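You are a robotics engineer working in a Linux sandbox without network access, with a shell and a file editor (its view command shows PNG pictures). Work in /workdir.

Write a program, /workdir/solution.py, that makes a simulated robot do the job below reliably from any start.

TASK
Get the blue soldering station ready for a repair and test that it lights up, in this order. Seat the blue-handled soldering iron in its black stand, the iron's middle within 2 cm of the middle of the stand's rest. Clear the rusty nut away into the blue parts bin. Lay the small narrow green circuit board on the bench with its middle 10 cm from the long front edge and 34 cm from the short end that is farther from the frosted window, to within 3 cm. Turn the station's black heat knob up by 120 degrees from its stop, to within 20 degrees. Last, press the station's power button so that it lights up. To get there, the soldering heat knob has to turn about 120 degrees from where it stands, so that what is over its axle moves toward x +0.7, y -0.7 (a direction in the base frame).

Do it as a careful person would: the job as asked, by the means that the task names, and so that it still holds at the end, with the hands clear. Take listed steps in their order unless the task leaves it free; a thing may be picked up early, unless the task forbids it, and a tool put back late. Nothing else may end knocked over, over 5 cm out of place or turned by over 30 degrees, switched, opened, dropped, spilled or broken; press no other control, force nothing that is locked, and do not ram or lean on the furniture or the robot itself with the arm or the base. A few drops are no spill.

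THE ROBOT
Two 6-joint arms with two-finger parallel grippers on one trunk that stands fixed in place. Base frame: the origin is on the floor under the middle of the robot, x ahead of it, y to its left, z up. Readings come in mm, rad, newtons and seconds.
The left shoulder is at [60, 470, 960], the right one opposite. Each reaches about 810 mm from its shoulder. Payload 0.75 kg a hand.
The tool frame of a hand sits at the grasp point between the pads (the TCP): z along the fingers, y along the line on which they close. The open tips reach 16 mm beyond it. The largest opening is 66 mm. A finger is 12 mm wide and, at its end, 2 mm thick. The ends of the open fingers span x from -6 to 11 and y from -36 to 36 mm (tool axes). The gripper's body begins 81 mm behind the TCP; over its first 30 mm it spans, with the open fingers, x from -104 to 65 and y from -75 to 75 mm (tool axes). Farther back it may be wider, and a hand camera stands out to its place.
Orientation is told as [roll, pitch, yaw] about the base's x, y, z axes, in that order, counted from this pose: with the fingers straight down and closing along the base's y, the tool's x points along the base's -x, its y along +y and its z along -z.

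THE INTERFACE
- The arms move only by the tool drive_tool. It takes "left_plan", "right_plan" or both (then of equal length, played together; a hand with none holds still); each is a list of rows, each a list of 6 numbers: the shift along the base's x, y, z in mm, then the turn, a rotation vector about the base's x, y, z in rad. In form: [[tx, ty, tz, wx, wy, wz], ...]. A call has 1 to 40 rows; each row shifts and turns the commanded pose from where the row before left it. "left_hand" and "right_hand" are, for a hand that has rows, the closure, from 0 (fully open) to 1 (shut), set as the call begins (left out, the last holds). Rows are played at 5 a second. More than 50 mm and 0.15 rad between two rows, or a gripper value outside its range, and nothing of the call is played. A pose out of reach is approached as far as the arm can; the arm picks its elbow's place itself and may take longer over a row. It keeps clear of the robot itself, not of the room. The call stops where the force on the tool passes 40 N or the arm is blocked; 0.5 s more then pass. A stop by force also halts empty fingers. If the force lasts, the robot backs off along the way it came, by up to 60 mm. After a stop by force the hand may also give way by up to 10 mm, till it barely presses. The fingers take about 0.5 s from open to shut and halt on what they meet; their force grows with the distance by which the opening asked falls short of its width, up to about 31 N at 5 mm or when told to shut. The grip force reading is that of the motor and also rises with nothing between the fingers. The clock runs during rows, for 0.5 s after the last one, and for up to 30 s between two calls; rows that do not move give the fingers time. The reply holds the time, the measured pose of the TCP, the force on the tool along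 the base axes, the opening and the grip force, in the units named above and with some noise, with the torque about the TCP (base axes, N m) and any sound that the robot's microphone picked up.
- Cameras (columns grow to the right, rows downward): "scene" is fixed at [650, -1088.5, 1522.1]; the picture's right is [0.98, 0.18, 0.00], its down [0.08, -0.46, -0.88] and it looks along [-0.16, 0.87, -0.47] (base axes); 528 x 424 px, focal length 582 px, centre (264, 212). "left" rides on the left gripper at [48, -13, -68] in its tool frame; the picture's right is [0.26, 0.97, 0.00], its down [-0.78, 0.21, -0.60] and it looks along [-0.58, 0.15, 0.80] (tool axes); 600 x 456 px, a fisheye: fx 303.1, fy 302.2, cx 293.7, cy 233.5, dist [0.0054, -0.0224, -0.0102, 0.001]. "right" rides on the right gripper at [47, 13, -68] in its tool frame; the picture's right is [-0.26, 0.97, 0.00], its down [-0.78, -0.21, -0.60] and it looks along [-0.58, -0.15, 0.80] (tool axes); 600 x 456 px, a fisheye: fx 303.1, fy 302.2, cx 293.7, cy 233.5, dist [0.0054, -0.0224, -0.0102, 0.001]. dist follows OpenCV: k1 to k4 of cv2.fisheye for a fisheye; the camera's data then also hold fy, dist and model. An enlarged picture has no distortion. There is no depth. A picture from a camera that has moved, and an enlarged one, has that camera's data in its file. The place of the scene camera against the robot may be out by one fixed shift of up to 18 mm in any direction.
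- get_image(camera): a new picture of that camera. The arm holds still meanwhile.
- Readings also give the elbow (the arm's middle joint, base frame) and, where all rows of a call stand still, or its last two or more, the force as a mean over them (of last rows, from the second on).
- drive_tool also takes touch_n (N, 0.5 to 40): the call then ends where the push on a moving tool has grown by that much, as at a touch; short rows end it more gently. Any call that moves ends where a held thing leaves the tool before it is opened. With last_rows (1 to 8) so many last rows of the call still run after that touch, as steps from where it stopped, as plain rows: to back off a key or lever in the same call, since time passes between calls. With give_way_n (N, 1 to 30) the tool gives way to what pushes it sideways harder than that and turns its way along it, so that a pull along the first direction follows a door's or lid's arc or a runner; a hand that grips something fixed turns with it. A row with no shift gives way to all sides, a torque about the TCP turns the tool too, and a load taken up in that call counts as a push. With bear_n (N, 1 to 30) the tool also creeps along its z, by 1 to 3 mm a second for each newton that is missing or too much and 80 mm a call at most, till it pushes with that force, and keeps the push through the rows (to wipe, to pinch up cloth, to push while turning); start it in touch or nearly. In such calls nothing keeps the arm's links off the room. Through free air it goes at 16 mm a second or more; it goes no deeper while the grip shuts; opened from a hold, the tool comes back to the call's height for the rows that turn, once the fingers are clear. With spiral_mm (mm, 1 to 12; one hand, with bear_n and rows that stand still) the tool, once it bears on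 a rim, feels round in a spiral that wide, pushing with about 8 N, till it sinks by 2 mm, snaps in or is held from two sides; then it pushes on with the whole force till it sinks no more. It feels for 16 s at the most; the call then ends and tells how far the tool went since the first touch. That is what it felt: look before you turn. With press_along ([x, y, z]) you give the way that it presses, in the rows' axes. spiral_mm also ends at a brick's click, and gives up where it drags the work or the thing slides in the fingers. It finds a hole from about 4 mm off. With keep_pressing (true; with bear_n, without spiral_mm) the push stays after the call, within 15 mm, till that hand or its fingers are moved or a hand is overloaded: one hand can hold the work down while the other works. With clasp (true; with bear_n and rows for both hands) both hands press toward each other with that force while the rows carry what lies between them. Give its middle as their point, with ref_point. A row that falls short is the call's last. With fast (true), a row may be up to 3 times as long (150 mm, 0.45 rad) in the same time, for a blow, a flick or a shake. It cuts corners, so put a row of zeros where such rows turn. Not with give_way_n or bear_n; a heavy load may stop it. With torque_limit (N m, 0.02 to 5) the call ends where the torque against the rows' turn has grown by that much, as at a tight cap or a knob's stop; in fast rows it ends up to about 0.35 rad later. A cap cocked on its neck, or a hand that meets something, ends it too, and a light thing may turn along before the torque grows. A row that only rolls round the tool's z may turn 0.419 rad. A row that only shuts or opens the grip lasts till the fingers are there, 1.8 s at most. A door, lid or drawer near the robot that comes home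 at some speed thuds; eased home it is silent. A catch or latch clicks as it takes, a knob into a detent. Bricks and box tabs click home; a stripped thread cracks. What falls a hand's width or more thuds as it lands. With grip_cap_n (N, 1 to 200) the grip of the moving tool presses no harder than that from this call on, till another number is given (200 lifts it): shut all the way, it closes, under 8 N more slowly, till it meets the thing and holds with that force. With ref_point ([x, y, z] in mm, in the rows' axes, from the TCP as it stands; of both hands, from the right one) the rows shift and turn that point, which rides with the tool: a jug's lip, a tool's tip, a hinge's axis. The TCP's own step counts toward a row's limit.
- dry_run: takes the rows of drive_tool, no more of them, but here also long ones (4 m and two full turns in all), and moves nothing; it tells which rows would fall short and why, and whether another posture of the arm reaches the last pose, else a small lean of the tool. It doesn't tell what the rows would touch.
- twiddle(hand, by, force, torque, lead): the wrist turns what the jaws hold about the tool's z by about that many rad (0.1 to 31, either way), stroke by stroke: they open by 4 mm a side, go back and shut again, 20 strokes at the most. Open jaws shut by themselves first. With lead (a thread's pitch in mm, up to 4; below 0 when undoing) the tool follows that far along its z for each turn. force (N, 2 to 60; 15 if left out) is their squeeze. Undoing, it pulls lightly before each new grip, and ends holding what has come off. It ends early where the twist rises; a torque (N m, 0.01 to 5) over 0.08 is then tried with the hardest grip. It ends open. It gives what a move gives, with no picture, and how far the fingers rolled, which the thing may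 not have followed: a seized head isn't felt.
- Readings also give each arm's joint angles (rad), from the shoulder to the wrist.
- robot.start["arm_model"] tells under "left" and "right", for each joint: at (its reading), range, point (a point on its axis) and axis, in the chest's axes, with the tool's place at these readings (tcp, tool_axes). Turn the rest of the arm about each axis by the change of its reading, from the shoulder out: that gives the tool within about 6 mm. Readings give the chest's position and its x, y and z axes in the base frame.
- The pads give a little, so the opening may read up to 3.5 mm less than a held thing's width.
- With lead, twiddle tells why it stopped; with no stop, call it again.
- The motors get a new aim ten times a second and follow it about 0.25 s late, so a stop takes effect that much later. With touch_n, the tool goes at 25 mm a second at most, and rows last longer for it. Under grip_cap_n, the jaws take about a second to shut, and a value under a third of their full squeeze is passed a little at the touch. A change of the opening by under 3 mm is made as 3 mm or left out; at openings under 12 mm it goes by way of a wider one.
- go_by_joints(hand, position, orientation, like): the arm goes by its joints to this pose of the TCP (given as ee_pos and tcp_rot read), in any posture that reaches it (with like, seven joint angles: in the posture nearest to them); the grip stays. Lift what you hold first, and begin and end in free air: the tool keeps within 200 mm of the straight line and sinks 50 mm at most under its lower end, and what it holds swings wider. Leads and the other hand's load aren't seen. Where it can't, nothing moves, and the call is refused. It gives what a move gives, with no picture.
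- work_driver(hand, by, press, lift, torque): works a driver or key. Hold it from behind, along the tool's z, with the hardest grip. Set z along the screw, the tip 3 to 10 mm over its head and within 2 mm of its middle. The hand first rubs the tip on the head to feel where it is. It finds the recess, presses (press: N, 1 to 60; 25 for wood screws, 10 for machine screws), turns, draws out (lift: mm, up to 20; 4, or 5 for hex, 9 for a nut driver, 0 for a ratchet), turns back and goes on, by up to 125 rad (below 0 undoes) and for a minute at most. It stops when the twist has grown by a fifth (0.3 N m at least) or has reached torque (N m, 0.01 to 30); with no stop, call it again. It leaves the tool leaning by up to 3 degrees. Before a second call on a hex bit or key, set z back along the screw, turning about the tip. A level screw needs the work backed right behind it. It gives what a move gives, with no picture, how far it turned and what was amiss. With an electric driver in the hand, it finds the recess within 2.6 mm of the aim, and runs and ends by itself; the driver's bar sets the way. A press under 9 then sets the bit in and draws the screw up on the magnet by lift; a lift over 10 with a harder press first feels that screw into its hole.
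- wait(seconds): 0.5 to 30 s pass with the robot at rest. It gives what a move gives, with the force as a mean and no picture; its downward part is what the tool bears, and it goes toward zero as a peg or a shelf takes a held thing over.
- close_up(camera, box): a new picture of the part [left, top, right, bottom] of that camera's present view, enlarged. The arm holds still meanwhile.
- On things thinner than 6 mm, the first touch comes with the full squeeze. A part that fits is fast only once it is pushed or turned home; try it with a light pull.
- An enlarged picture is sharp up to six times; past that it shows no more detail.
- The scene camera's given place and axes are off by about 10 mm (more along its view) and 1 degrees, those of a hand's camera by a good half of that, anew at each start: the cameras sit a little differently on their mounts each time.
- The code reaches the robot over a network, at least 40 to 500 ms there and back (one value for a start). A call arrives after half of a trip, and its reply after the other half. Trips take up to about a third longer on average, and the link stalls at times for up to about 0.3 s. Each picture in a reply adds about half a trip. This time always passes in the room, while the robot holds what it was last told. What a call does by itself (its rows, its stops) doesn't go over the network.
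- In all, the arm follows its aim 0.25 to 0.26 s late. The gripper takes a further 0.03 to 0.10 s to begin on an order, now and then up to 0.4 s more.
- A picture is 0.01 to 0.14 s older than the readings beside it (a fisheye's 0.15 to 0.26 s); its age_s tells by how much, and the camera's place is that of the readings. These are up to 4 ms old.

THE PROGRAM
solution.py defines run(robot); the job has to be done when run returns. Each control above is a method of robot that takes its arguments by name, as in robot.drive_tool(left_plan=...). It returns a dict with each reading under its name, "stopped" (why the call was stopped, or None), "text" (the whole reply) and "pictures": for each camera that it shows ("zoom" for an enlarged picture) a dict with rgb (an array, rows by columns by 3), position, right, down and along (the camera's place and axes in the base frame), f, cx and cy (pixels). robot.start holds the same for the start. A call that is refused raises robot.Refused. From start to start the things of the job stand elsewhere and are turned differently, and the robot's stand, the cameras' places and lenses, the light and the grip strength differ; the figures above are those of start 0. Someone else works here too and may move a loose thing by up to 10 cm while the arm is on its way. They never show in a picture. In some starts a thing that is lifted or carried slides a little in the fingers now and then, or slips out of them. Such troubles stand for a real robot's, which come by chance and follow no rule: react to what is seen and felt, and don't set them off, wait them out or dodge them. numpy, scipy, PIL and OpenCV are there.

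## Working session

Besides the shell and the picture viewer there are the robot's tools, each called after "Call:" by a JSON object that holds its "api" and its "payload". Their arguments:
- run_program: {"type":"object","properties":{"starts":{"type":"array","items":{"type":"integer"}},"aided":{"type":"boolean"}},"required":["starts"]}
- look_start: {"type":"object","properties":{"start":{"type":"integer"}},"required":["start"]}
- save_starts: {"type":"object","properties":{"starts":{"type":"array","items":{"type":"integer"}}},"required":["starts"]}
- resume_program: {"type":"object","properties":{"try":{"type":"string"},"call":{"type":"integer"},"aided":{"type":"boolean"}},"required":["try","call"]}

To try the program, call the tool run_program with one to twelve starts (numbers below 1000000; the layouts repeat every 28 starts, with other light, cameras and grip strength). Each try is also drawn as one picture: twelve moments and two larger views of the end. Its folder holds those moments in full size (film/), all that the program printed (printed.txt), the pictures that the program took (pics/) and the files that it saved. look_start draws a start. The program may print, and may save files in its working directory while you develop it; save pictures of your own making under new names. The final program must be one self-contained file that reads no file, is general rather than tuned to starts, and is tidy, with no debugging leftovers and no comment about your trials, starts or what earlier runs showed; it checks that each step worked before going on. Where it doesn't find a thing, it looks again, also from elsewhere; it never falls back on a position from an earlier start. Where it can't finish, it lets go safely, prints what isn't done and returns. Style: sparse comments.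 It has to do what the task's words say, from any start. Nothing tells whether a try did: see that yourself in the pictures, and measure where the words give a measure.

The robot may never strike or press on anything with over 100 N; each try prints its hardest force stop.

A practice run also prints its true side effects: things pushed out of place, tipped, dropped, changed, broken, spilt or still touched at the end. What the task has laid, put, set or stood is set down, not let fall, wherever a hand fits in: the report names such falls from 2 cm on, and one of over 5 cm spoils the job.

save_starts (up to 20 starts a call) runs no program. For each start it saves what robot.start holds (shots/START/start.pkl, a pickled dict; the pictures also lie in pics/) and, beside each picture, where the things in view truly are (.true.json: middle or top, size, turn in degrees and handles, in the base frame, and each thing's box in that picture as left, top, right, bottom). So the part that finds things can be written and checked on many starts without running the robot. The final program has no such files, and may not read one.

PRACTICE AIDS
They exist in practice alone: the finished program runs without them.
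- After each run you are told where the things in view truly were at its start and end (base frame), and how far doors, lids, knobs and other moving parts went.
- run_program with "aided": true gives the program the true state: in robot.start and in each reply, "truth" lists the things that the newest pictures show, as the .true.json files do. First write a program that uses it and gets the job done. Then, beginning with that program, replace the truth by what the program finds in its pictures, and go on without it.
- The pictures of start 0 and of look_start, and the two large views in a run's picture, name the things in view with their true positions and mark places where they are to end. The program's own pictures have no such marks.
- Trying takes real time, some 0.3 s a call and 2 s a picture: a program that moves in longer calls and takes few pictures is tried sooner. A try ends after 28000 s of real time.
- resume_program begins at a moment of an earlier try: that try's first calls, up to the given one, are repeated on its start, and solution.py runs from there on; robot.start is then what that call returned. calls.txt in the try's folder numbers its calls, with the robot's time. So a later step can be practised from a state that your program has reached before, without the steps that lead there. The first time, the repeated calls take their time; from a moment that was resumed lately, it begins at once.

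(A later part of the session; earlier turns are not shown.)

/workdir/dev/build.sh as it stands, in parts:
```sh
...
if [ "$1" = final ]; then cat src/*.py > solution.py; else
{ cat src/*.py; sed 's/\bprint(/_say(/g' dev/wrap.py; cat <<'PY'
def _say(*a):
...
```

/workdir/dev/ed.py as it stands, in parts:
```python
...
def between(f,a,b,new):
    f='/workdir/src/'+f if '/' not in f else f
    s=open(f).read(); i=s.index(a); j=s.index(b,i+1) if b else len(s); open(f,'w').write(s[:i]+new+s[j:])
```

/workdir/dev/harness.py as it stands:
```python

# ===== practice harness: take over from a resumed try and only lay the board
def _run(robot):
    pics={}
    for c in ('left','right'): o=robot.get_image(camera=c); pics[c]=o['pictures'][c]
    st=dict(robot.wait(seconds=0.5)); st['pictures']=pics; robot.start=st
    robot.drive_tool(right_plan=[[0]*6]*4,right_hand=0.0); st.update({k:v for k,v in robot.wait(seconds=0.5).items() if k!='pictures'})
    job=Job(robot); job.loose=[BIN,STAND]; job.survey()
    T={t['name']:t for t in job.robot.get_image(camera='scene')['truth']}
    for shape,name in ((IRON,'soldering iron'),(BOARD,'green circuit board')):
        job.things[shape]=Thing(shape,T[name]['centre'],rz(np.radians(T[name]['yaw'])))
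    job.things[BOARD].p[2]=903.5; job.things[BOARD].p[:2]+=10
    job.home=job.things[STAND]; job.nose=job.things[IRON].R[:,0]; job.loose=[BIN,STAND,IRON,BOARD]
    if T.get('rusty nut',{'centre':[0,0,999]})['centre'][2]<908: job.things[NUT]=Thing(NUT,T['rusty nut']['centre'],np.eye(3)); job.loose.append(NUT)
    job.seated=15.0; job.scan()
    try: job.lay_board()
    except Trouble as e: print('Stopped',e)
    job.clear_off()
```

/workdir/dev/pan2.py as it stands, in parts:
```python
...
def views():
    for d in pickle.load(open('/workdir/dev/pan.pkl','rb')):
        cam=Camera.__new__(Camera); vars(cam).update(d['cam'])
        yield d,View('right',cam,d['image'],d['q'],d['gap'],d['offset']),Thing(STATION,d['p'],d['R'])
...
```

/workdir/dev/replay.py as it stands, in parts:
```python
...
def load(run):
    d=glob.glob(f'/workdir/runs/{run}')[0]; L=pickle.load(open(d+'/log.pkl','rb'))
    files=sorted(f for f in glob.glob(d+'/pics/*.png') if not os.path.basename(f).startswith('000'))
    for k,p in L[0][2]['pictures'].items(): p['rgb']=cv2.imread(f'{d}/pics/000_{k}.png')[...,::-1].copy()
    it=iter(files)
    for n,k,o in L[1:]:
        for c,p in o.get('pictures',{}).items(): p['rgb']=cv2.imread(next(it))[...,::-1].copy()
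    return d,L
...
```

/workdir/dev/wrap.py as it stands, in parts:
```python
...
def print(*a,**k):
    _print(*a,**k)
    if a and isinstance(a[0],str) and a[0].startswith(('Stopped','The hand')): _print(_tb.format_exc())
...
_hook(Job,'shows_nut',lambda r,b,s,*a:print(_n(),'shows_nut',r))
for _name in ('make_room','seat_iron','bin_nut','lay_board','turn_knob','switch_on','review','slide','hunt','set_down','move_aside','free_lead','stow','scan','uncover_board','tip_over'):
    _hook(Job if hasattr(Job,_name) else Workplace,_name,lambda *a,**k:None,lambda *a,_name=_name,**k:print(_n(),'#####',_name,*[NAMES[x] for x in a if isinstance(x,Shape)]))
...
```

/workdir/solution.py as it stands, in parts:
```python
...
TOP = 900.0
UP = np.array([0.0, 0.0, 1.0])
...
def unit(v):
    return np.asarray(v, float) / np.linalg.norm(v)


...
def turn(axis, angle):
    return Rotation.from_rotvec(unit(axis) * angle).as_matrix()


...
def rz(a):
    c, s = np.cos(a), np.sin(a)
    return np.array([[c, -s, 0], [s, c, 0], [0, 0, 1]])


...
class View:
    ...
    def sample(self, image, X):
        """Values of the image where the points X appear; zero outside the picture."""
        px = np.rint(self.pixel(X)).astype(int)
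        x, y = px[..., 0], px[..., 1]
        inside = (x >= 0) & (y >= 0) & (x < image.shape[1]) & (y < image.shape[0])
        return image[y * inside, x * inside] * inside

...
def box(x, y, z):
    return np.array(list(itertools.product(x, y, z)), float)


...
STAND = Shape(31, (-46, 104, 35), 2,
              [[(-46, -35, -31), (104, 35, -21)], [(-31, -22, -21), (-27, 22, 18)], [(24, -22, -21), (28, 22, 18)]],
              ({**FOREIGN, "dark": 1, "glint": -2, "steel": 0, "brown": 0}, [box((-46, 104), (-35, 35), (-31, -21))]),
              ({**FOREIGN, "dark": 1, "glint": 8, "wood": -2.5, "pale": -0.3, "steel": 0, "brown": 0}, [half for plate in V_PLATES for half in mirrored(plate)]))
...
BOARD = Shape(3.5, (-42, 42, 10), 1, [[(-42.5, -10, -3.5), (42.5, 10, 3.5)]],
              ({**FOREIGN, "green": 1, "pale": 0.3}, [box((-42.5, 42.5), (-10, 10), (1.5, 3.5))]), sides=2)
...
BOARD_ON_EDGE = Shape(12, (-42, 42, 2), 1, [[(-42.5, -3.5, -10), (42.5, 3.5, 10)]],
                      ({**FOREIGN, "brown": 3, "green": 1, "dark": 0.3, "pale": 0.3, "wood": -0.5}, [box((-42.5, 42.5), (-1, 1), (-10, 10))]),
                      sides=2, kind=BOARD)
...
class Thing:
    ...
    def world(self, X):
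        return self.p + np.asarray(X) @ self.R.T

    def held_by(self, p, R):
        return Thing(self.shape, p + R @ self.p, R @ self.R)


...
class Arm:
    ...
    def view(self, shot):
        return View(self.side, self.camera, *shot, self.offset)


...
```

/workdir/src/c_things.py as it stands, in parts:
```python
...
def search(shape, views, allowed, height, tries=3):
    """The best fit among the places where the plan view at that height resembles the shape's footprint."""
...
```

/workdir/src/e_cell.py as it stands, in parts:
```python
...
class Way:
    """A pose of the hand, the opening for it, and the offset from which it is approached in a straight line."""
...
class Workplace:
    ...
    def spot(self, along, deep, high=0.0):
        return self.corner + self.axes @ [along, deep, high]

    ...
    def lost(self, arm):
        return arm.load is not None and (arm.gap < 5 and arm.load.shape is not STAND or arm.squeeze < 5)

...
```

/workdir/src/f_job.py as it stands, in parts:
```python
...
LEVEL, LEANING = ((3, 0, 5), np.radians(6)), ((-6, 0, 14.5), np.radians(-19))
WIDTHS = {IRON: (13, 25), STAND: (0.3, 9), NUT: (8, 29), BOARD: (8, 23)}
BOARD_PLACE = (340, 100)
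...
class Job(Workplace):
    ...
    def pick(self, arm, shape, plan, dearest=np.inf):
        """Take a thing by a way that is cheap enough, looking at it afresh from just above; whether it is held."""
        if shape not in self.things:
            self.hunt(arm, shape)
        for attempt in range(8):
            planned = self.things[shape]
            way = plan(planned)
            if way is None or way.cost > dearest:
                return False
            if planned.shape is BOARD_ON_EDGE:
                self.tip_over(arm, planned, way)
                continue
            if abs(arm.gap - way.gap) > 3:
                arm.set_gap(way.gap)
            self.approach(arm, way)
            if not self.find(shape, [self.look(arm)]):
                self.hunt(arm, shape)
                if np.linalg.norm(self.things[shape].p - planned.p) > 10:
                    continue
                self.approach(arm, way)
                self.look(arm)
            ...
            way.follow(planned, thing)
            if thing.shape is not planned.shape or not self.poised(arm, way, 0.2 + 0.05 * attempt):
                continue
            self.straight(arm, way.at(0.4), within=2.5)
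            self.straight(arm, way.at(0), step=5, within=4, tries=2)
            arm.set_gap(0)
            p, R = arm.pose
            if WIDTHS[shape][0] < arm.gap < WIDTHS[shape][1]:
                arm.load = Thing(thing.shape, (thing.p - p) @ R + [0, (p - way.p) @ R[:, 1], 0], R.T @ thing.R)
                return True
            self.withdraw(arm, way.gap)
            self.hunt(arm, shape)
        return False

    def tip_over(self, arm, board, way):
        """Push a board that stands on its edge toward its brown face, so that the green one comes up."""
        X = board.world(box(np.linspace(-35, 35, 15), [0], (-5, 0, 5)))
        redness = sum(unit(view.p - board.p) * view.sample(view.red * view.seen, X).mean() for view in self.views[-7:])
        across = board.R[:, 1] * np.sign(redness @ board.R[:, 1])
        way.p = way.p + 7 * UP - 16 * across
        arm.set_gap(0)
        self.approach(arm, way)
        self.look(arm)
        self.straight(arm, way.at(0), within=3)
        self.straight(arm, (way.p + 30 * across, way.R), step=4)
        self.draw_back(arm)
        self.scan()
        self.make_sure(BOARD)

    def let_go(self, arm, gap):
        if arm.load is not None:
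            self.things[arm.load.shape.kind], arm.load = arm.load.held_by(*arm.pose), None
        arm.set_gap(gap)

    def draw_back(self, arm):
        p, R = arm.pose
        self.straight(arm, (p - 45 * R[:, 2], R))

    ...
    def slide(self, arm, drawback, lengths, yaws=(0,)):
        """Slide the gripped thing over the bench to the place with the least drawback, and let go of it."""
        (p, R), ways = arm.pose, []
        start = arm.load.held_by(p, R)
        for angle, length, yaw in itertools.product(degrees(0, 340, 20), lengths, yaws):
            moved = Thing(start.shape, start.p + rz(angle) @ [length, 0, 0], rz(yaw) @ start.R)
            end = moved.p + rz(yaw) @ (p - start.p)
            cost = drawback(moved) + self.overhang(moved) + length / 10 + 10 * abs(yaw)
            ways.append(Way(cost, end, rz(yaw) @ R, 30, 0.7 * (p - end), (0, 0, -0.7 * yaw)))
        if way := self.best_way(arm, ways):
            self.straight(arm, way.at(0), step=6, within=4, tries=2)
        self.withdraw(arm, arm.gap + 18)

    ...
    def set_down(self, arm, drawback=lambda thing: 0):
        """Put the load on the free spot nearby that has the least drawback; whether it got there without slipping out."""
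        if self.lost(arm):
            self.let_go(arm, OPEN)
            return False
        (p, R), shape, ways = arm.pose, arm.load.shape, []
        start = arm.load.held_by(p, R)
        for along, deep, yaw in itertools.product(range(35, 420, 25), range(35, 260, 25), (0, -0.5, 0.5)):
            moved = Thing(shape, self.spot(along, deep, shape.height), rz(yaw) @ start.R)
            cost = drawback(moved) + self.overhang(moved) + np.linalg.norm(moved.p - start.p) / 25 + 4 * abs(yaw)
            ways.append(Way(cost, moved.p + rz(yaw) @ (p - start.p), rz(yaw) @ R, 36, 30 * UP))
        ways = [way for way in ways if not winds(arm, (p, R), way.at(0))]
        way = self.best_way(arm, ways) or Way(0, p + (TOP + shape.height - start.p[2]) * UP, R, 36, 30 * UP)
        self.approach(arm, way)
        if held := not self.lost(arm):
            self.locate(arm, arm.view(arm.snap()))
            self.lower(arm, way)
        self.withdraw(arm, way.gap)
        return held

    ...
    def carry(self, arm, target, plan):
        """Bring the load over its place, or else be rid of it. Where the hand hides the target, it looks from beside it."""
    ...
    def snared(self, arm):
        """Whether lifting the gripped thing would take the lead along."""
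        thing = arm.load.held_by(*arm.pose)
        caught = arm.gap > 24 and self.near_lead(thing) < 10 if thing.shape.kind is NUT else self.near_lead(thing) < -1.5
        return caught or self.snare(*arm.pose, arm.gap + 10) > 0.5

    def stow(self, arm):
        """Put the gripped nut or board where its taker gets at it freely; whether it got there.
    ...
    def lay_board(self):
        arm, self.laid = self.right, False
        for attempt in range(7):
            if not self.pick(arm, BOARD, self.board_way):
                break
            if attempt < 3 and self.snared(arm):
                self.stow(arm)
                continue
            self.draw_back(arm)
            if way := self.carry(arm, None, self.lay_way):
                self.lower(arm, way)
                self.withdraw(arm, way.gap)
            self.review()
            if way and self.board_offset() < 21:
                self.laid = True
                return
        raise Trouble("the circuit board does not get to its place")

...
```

Call:
{"api": "resume_program", "payload": {"try": "034_start2032", "call": 137, "aided": true}}

```text
start 2032: the program ran to its end; ended at 987 s after 253 calls; force stops 0; side effects: none; picture: runs/039_start2032/film.png
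truly, at the start (base frame, mm): soldering iron middle [530.0, -343.0, 911.0], turned -45.0 degrees; iron stand top [400.0, -141.0, 931.0], turned 139.0 degrees; rusty nut middle [457.0, -61.0, 906.0], turned 38.0 degrees; salvage bin middle [566.0, 113.0, 962.0], turned 135.0 degrees; green circuit board middle [383.0, -57.0, 903.0], turned 45.0 degrees; soldering heat knob middle [635.0, -109.0, 926.0], turned to 0.0 degrees (shut 0.0, open 240.0); soldering station power button middle [597.0, -62.0, 926.0], slid to -0.0 (shut 0.0, open 2.0); soldering iron stand middle [380.0, -164.0, 924.0], turned 139.0 degrees; soldering iron lead middle [445.0, -162.0, 904.0]
truly, at the end (base frame, mm): soldering iron middle [390.0, -157.0, 936.0], turned -129.0 degrees; iron stand top [394.0, -150.0, 931.0], turned 139.0 degrees; rusty nut middle [292.0, -69.0, 906.0], turned 38.0 degrees; salvage bin middle [566.0, 113.0, 962.0], turned 135.0 degrees; green circuit board middle [539.0, -258.0, 903.0], turned 90.0 degrees; soldering heat knob middle [635.0, -109.0, 926.0], turned to 0.0 degrees (shut 0.0, open 240.0); soldering station power button middle [597.0, -62.0, 926.0], slid to -0.0 (shut 0.0, open 2.0); soldering iron stand middle [374.0, -173.0, 924.0], turned 139.0 degrees; soldering iron lead middle [451.0, -75.0, 921.0]
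truly, parts that move: soldering heat knob turns from 0 (shut) to 240 (open) degrees: 0 at the start, 0 to 0 on the way, 0 at the end; soldering station power button slides from 0 (shut) to 2 (open) mm: -0 at the start, -0 to -0 on the way, -0 at the end; left test bench drawer slides from 0 (shut) to 415 (open) mm: 0 at the start, 0 to 0 on the way, 0 at the end
```

Call:
{"api": "resume_program", "payload": {"try": "036_start1120", "call": 311, "aided": true}}

```text
start 1120: the program ran to its end; ended at 1510 s after 267 calls; force stops 0; side effects: none; picture: runs/040_start1120/film.png
truly, at the start (base frame, mm): soldering iron middle [568.0, -285.0, 911.0], turned -44.0 degrees; iron stand top [514.0, -97.0, 931.0], turned -107.0 degrees; rusty nut middle [449.0, -9.0, 906.0], turned 21.0 degrees; salvage bin middle [628.0, 146.0, 962.0], turned 123.0 degrees; green circuit board middle [405.0, -1.0, 903.0], turned 45.0 degrees; soldering heat knob middle [706.0, -108.0, 926.0], turned to 0.0 degrees (shut 0.0, open 240.0); soldering station power button middle [668.0, -62.0, 926.0], slid to -0.0 (shut 0.0, open 2.0); soldering iron lead middle [527.0, -86.0, 910.0]; soldering iron stand middle [542.0, -105.0, 924.0], turned -107.0 degrees
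truly, at the end (base frame, mm): soldering iron middle [534.0, -88.0, 939.0], turned -14.0 degrees; iron stand top [526.0, -89.0, 931.0], turned -110.0 degrees; salvage bin middle [628.0, 146.0, 963.0], turned 123.0 degrees; green circuit board middle [450.0, -119.0, 916.0], turned 30.0 degrees; soldering heat knob middle [706.0, -108.0, 926.0], turned to 0.0 degrees (shut 0.0, open 240.0); soldering station power button middle [668.0, -62.0, 926.0], slid to -0.0 (shut 0.0, open 2.0); soldering iron stand middle [554.0, -100.0, 924.0], turned -110.0 degrees
truly, parts that move: soldering heat knob turns from 0 (shut) to 240 (open) degrees: 0 at the start, 0 to 0 on the way, 0 at the end; soldering station power button slides from 0 (shut) to 2 (open) mm: -0 at the start, -0 to -0 on the way, -0 at the end; left test bench drawer slides from 0 (shut) to 415 (open) mm: 0 at the start, 0 to 0 on the way, 0 at the end
```

```bash
cd /workdir; for r in 039_start2032 040_start1120; do echo "== $r"; grep -vE "  move|locate|find (bin|stand|iron|nut)|## scan" runs/$r/trace.txt | python3 -c "
import sys,re
last=None
for l in sys.stdin:
    if ' TRUTH ' in l:
        m=re.search(r'board (\[[^\]]*\] *-?\d*)[^\[]*(\[[^\]]*\])',l)
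        if m and m[0]!=last: print(l.split()[0],'T',m[1],m[2]); last=m[0]
    elif 'board False' not in l: print(l.rstrip()[:130])
" | head -60; done
```

```text
== 039_start2032
1 T [382.0, -67.0, 915.0] 77 [900.0, 929.0]
18   gap 66.0 -> 65.5 0.0
30 ##### lay_board
30 board_way cost 47.6 gap 37 z [  0.   0. -10.] x [ 5.3 -8.5  0. ]
31   gap 37 -> 37.4 0.1
33 ##### hunt circuit board
47 find circuit board True [ 94.9 123.4  12. ] yaw 122 q 0.68 seen 1.00 FALLEN moved [ -3.4 -17.7   8.5]
47 board_way cost 51.0 gap 44 z [-0.6  1.  -9.9] x [ 5.2 -8.4 -1.2]
47 ##### tip_over
48   gap 0 -> 0.0 23.9
54   gap 66.0 -> 65.5 0.1
56 T [398.0, -60.0, 914.0] 74 [900.0, 929.0]
66 ##### hunt circuit board
80 find circuit board True [100.9 138.8  12. ] yaw 118 q 0.54 seen 1.00 FALLEN moved [ 6.1 15.4  0. ]
80 board_way cost 47.7 gap 31 z [  0.   0. -10.] x [ 4.7 -8.9  0. ]
80 ##### tip_over
81   gap 0 -> 0.0 24.0
87   gap 66.0 -> 65.7 0.1
89 T [393.0, -54.0, 911.0] 71 [900.0, 922.0]
99 ##### hunt circuit board
101 find circuit board True [ 91.2 144.4   3.5] yaw 116 q 0.74 seen 0.93 FALLEN moved [-9.7  5.6 -8.5]
101 board_way cost 48.1 gap 44 z [  0.   0. -10.] x [ 4.3 -9.   0. ]
102   gap 44 -> 43.7 0.1
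104 find circuit board True [ 94.2 144.5   3.5] yaw 115 q 0.61 seen 1.00 FALLEN moved [3.  0.1 0. ]
108   gap 0 -> 16.0 31.1
108 snared True near -4 gate 1.0
108 ##### stow
108 snared True near -4 gate 1.0
108 ##### slide
111   gap 33.8 -> 33.6 0.0
112 ##### review
113   gap 66.0 -> 65.7 0.0
115 T [369.0, -28.0, 914.0] 75 [904.0, 923.0]
125 find circuit board True [ 59.4 149.3   3.5] yaw 118 q 0.70 seen 1.00 FALLEN moved [-1.7  8.6 -0.8]
125 iron_offset [-19.9   1.9  11.9] strayed 1 ('q 0.79', 'dir', array([9.4, 1.1, 3.1]))
126   gap 66.0 -> 65.7 0.1
138 find circuit board True [ 59.4 149.3   3.5] yaw 118 q 0.70 seen 1.00 FALLEN moved [0. 0. 0.]
138 iron_offset [-21.    1.2  12.1] strayed 1 ('q 0.80', 'dir', array([9.4, 1.1, 3.1]))
138 ##### seat_iron
138 iron_way cost 74.8 gap 50 z [-2.3 -1.4 -9.6] x [ 1.3 -9.8  1.2]
139   gap 50 -> 49.8 0.1
145   gap 0 -> 45.2 30.7
146   gap 50 -> 50.2 0.1
147 ##### hunt iron
149 T [369.0, -30.0, 913.0] 75 [904.0, 922.0]
149 iron_way cost 26.5 gap 50 z [-2.3 -1.4 -9.6] x [ 1.2 -9.9  1.2]
154   gap 0 -> 17.3 31.0
154 seat_way cost 10.3 gap 36 z [ 0.7  3.2 -9.4] x [ 0.9 -9.5 -3.2]
156 T [344.0, -21.0, 903.0] 85 [900.0, 907.0]
156 load iron was [21.7  0.1  4. ] now [21.7  0.1  4. ] turn [0. 0. 0.] q 0.00 KEPT
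156 ##### hunt stand
158 load iron was [21.7  0.1  4. ] now [20.3  0.1  3.8] turn [0.  0.6 0. ] q 0.84
158 seat_way cost 7.9 gap 36 z [ 0.7  3.3 -9.4] x [ 0.7 -9.4 -3.2]
160 load iron was [20.3  0.1  3.8] now [20.3  0.1  3.8] turn [0. 0. 0.] q 0.84 KEPT
164   gap 36 -> 35.7 0.0
166   gap 66.0 -> 65.7 0.1
178 find circuit board True [ 36.4 133.9   3.5] yaw 130 q 0.86 seen 1.00 moved [-23.  -15.4   0. ]
178 iron_offset [9.4 1.5 5.6] strayed 7 ('q 0.85', 'dir', array([ 9.9,  0.6, -0.9]))
178 board_way cost 2.4 gap 44 z [  0.   0. -10.] x [-6.4  7.7  0. ]
179   gap 44 -> 43.9 0.0
== 040_start1120
1 T [461.0, -137.0, 916.0] 48 [900.0, 932.0]
18   gap 66.0 -> 65.8 0.0
30 ##### lay_board
30 board_way cost 43.8 gap 44 z [-0.1  2.4 -9.7] x [ 0.5 -9.7 -2.4]
31   gap 44 -> 43.8 0.1
33 ##### hunt circuit board
47 find circuit board True [155.1  85.3  12. ] yaw 90 q 1.18 seen 1.00 FALLEN moved [  1.8 -14.1   8.5]
47 board_way cost 44.3 gap 44 z [-0.   1.2 -9.9] x [ 0.  -9.9 -1.2]
47 ##### tip_over
48   gap 0 -> 0.0 20.5
54   gap 66.0 -> 66.1 0.1
56 T [451.0, -122.0, 915.0] 20 [898.0, 931.0]
66 ##### hunt circuit board
68 find circuit board True [131.6  90.3   3.5] yaw 70 q 0.79 seen 0.92 moved [-23.5   5.   -8.5]
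68 board_way cost 3.8 gap 44 z [ 0.8  2.3 -9.7] x [3.3 9.1 2.4]
69   gap 44 -> 44.1 0.0
71 ##### hunt circuit board
73 find circuit board True [131.9  89.7   3.5] yaw 69 q 0.66 seen 0.94 moved [ 0.3 -0.6  0. ]
78   gap 0 -> 5.6 25.8
79   gap 44 -> 44.4 0.1
80 ##### hunt circuit board
82 T [452.0, -123.0, 916.0] 23 [900.0, 933.0]
92 find circuit board True [130.2  90.8   3.5] yaw 74 q 0.54 seen 0.60 moved [-1.7  1.2  0. ]
92 board_way cost 3.8 gap 44 z [ 0.7  2.3 -9.7] x [2.6 9.3 2.4]
95 ##### hunt circuit board
107 find circuit board True [130.   90.4   3.5] yaw 73 q 0.55 seen 0.59 moved [-0.1 -0.5  0. ]
113   gap 0 -> 5.6 26.0
114   gap 44 -> 44.4 0.0
115 ##### hunt circuit board
117 T [452.0, -124.0, 916.0] 26 [900.0, 932.0]
127 find circuit board True [130.4  89.7   3.5] yaw 76 q 0.60 seen 0.61 moved [ 0.3 -0.6  0. ]
127 board_way cost 3.4 gap 44 z [ 0.6  2.4 -9.7] x [2.3 9.4 2.4]
130 ##### hunt circuit board
143 find circuit board True [131.1  90.2   3.5] yaw 76 q 0.59 seen 0.61 moved [0.7 0.5 0. ]
149   gap 0 -> 5.6 26.3
150   gap 44 -> 43.0 0.1
151 ##### hunt circuit board
154 T [452.0, -124.0, 916.0] 29 [900.0, 933.0]
164 find circuit board True [131.1  90.2   3.5] yaw 76 q 0.52 seen 0.60 moved [0. 0. 0.]
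164 board_way cost 3.8 gap 44 z [ 0.6  2.3 -9.7] x [-2.3 -9.4 -2.4]
166 ##### hunt circuit board
178 find circuit board True [131.3  91.2   3.5] yaw 77 q 0.51 seen 0.61 moved [0.2 1.  0. ]
183   gap 0 -> 5.6 26.2
184   gap 44 -> 43.4 0.0
185 ##### hunt circuit board
187 T [451.0, -120.0, 916.0] 29 [900.0, 932.0]
197 find circuit board True [128.   92.5   3.5] yaw 76 q 0.55 seen 0.58 moved [-3.3  1.3  0. ]
197 board_way cost 3.8 gap 44 z [ 0.6  2.3 -9.7] x [2.4 9.4 2.4]
200 ##### hunt circuit board
212 find circuit board True [128.1  90.9   3.5] yaw 77 q 0.55 seen 0.61 moved [ 0.1 -1.6  0. ]
218   gap 0 -> 5.6 26.4
219   gap 44 -> 42.7 0.1
220 ##### hunt circuit board
223 T [451.0, -121.0, 916.0] 30 [900.0, 932.0]
233 find circuit board True [128.5  90.3   3.5] yaw 79 q 0.61 seen 0.60 moved [ 0.4 -0.6  0. ]
233 board_way cost 3.8 gap 44 z [ 0.5  2.4 -9.7] x [-1.9 -9.5 -2.4]
235 ##### hunt circuit board
247 find circuit board True [129.4  92.2   3.5] yaw 78 q 0.58 seen 0.58 moved [0.9 1.9 0. ]
252   gap 0 -> 5.6 26.1
253   gap 44 -> 43.4 0.1
```

```bash
cd /workdir; grep -hE "gap 0 -> " runs/0[1-4]*/trace.txt | awk '{g=$5; if (g>0.3 && g<13) print g}' | sort -n | uniq -c | tr '\n' ';'; echo; grep -E "  move .* gap [1-9]\.[0-9]" runs/0[23]*/trace.txt | awk -F'gap ' '{split($1,a,":"); print a[1], $2+0}' | sort | uniq -c | awk '{print $2,$3}' | sed 's/runs\///; s/\/trace.txt//' | awk '{m[$1]=m[$1]" "$2} END{for(k in m) print k m[k]}' | sort | tr '\n' ';'; grep -n "def turn" -A3 src/a_kin.py
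```

```text
      7 3.5;      1 3.6;      5 3.7;      5 3.8;      1 4.7;      1 4.8;      6 5.6;      1 6.1;      1 6.4;      4 6.6;      2 6.8;      3 7.0;      1 7.4;      1 7.6;      1 7.7;      1 7.8;      1 8.1;      1 8.2;      1 8.4;      1 9.9;      1 11.3;
020_start11 7.6;020_start17 3.5;020_start21 7;021_start11 7;021_start17 3.5;021_start21 6.6;022_start11 6.7;022_start17 3.5;023_start20 3.7;023_start21 6.6;023_start5 2.3;024_start45 3.8;024_start48 3.8;024_start49 6.8;024_start61 3.5;025_start67 7;025_start73 3.6;025_start76 4.8;027_start104 3.5;027_start77 6.6;027_start95 5.6;028_start104 3.5;028_start129 3.7;031_start1025 3.8;031_start1028 3.7;031_start1029 6.8;032_start1103 5.5;032_start1109 3.8;035_start1112 3.8;035_start1113 6.6;036_start1131 7.3;036_start1137 3.7;34:def turn(axis, angle):
35-    return Rotation.from_rotvec(unit(axis) * angle).as_matrix()
36-
37-
```

```bash
cd /workdir; python3 - <<'E'
import sys; sys.path.insert(0,'dev'); from ed import *
sub('f_job.py','''            if planned.shape is BOARD_ON_EDGE:
                self.tip_over(arm, planned, way)
                continue
''','')
between('f_job.py','    def tip_over(','    def let_go(','''    def on_edge(self, board):
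        """The board as it stands on its edge, with y out of the green face, which looks less red than the other."""
        board = Thing(BOARD_ON_EDGE, [*board.p[:2], TOP + BOARD_ON_EDGE.height], board.R)
        X = board.world(box(np.linspace(-35, 35, 15), (-4, 0, 4), (-5, 0, 5)))
        redness = sum(unit(view.p - board.p) * view.sample(view.red * view.seen, X).mean() for view in self.views[-8:])
        return Thing(BOARD_ON_EDGE, board.p, board.R @ rz(np.pi * (redness @ board.R[:, 1] > 0)))

''')
sub('f_job.py','''                arm.load = Thing(thing.shape, (thing.p - p) @ R''','''                thing = self.on_edge(thing) if shape is BOARD and arm.gap < 8 else thing
                arm.load = Thing(thing.shape, (thing.p - p) @ R''')
sub('f_job.py','BOARD: (8, 23)}','BOARD: (4.5, 23)}')
sub('e_cell.py','arm.gap < 5 and arm.load.shape is not STAND','arm.gap < 4.5 and arm.load.shape is not STAND')
sub('f_job.py','''        start = arm.load.held_by(p, R)
        for along, deep, yaw in itertools.product(range(35, 420, 25), range(35, 260, 25), (0, -0.5, 0.5)):
            moved = Thing(shape, self.spot(along, deep, shape.height), rz(yaw) @ start.R)
''','''        start = arm.load.held_by(p, R)
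        # A board on its edge is set down leaning, so that it comes to lie with its green face up.
        tilt, gap = (turn(start.R[:, 0], 0.6), 24) if shape is BOARD_ON_EDGE else (np.eye(3), 36)
        for along, deep, yaw in itertools.product(range(35, 420, 25), range(35, 260, 25), (0, -0.5, 0.5)):
            swing = rz(yaw) @ tilt
            moved = Thing(shape, self.spot(along, deep, shape.height), swing @ start.R)
''')
sub('f_job.py','''ways.append(Way(cost, moved.p + rz(yaw) @ (p - start.p), rz(yaw) @ R, 36, 30 * UP))''','''ways.append(Way(cost, moved.p + swing @ (p - start.p), swing @ R, gap, 30 * UP))''')
sub('f_job.py','''start.p[2]) * UP, R, 36, 30 * UP)''','''start.p[2]) * UP, R, gap, 30 * UP)''')
sub('f_job.py','''            if attempt < 3 and self.snared(arm):
                self.stow(arm)
                continue
            self.draw_back(arm)
            if way := self.carry(arm, None''','''            if attempt < 3 and self.snared(arm) or arm.load.shape is BOARD_ON_EDGE:
                self.stow(arm)
                continue
            self.draw_back(arm)
            if way := self.carry(arm, None''')
E
sed -i "s/,'tip_over')/)/" dev/wrap.py; dev/build.sh; sed 's/\bprint(/_say(/g' dev/harness.py >> solution.py; python3 -c "exec(open('solution.py').read())"; sed -n '/    def stow/,/return arrived/p' src/f_job.py
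```

```text
    def stow(self, arm):
        """Put the gripped nut or board where its taker gets at it freely; whether it got there.

        From under the lead it is drawn out along the bench."""
        taker, arrived = self.left if arm.load.shape.kind is NUT else self.right, True

        def drawback(thing):
            cost = self.awkward(taker, thing) + max(0, 30 - self.near_lead(thing)) + max(0, 60 - self.from_tail(thing))
            if self.seated is None:
                cost += max(0, EXPOSED[thing.shape.kind] + 20 - self.from_tail(thing)) / 4
            if self.seated is None and taker is self.right:
                # The slack of the lead will go toward the bench's near end.
                cost += max(0, 260 - (thing.p - self.corner) @ self.axes[:, 0]) / 8
            return cost

        def strain_on_lead(thing):
            end, port = p + thing.p - start.p, self.things[STATION].p
            return self.shove(p, end) + caught * max(0, np.linalg.norm(end - port) - np.linalg.norm(p - port))

        if self.snared(arm):
            (p, R), start = arm.pose, arm.load.held_by(*arm.pose)
            caught = self.snare(p, R, arm.gap + 10)
            self.slide(arm, lambda thing: (drawback(thing) + strain_on_lead(thing)) / 2, (30, 45) if caught > 0.5 else (30, 45, 65))
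        else:
            self.draw_back(arm)
            arrived = self.set_down(arm, drawback)
        self.review()
        return arrived
```

```bash
cd /workdir && ls && ls dev && wc -l src/*.py solution.py && cat dev/build.sh && cat dev/harness.py
```

```text
dev
pics
runs
shots
solution.py
src
start0
a.png
b.png
b1.png
b1013.pkl
b1120.pkl
b2.png
b2032.pkl
base.py
bin1.py
blind.py
build.sh
close.pkl
close.py
close2.py
collect.py
cov.py
data.py
dir1.py
dir2.py
dir3.pkl
dir3.py
dir4.py
ed.py
ends.py
ex1.py
ex2.py
ex3.py
ex4.py
exp_press.py
exp_seat.py
final_030.py
final_033.py
grips.py
harness.py
inject.py
knobmove.py
lag2.pkl
lag2.py
lag3.py
lag4.py
lagfit.py
lagtrace.py
lastpic.py
lead1.py
lead2.py
lead3.py
lead4.py
lead5.py
lead_old_draft.py
loc0.py
m_right0.png
m_right12.png
m_right24.png
m_scene0.png
m_scene12.png
m_scene24.png
mont.py
mounts.pkl
nutstat.py
off.pkl
ov.py
p006.pkl
p1.py
p11.py
p12.py
p13.py
p14.py
p15.py
p16.py
p17.py
p18.py
p19.py
p2.py
p20.py
p21.py
p22.py
p23.py
p24.py
p25.py
p26.py
p27.py
p28.py
p29.py
p3.py
p30.py
p31.py
p4.py
p5.py
p6.py
p7.py
p8.py
p9.py
pan.pkl
pan.py
pan2.py
pan3.py
pan4.py
pics.py
plan.py
prep.py
replay.py
rs.py
seat5.py
seatsum.py
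seq.py
sets
sets.py
src_018
src_020
src_021
src_023
src_025
src_027
src_028
src_029
src_032
survey_eval.py
sv.py
swept.py
t.sh
t1.py
t10.py
t11.py
t12.py
t13.py
t14.py
t15.py
t16.py
t17.py
t18.py
t19.py
t2.py
t3.py
t4.py
t5.py
t6.py
t7.py
t8.py
t9.py
tr.sh
truth.py
wrap.py
   101 src/a_kin.py
   222 src/b_view.py
   367 src/c_things.py
   152 src/d_arm.py
   350 src/e_cell.py
   646 src/f_job.py
  1927 solution.py
  3765 total
#!/bin/bash
# build.sh [final]: the practice build sends its chatter to trace.txt
cd /workdir
if [ "$1" = final ]; then cat src/*.py > solution.py; else
{ cat src/*.py; sed 's/\bprint(/_say(/g' dev/wrap.py; cat <<'PY'
def _say(*a):
    with open('trace.txt','a') as f: print(*a,file=f)
PY
} > solution.py; fi
python3 -c "exec(open('solution.py').read())"

# ===== practice harness: take over from a resumed try and only lay the board
def _run(robot):
    pics={}
    for c in ('left','right'): o=robot.get_image(camera=c); pics[c]=o['pictures'][c]
    st=dict(robot.wait(seconds=0.5)); st['pictures']=pics; robot.start=st
    robot.drive_tool(right_plan=[[0]*6]*4,right_hand=0.0); st.update({k:v for k,v in robot.wait(seconds=0.5).items() if k!='pictures'})
    job=Job(robot); job.loose=[BIN,STAND]; job.survey()
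    T={t['name']:t for t in job.robot.get_image(camera='scene')['truth']}
    for shape,name in ((IRON,'soldering iron'),(BOARD,'green circuit board')):
        job.things[shape]=Thing(shape,T[name]['centre'],rz(np.radians(T[name]['yaw'])))
    job.things[BOARD].p[2]=903.5; job.things[BOARD].p[:2]+=10
    job.home=job.things[STAND]; job.nose=job.things[IRON].R[:,0]; job.loose=[BIN,STAND,IRON,BOARD]
    if T.get('rusty nut',{'centre':[0,0,999]})['centre'][2]<908: job.things[NUT]=Thing(NUT,T['rusty nut']['centre'],np.eye(3)); job.loose.append(NUT)
    job.seated=15.0; job.scan()
    try: job.lay_board()
    except Trouble as e: print('Stopped',e)
    job.clear_off()
```

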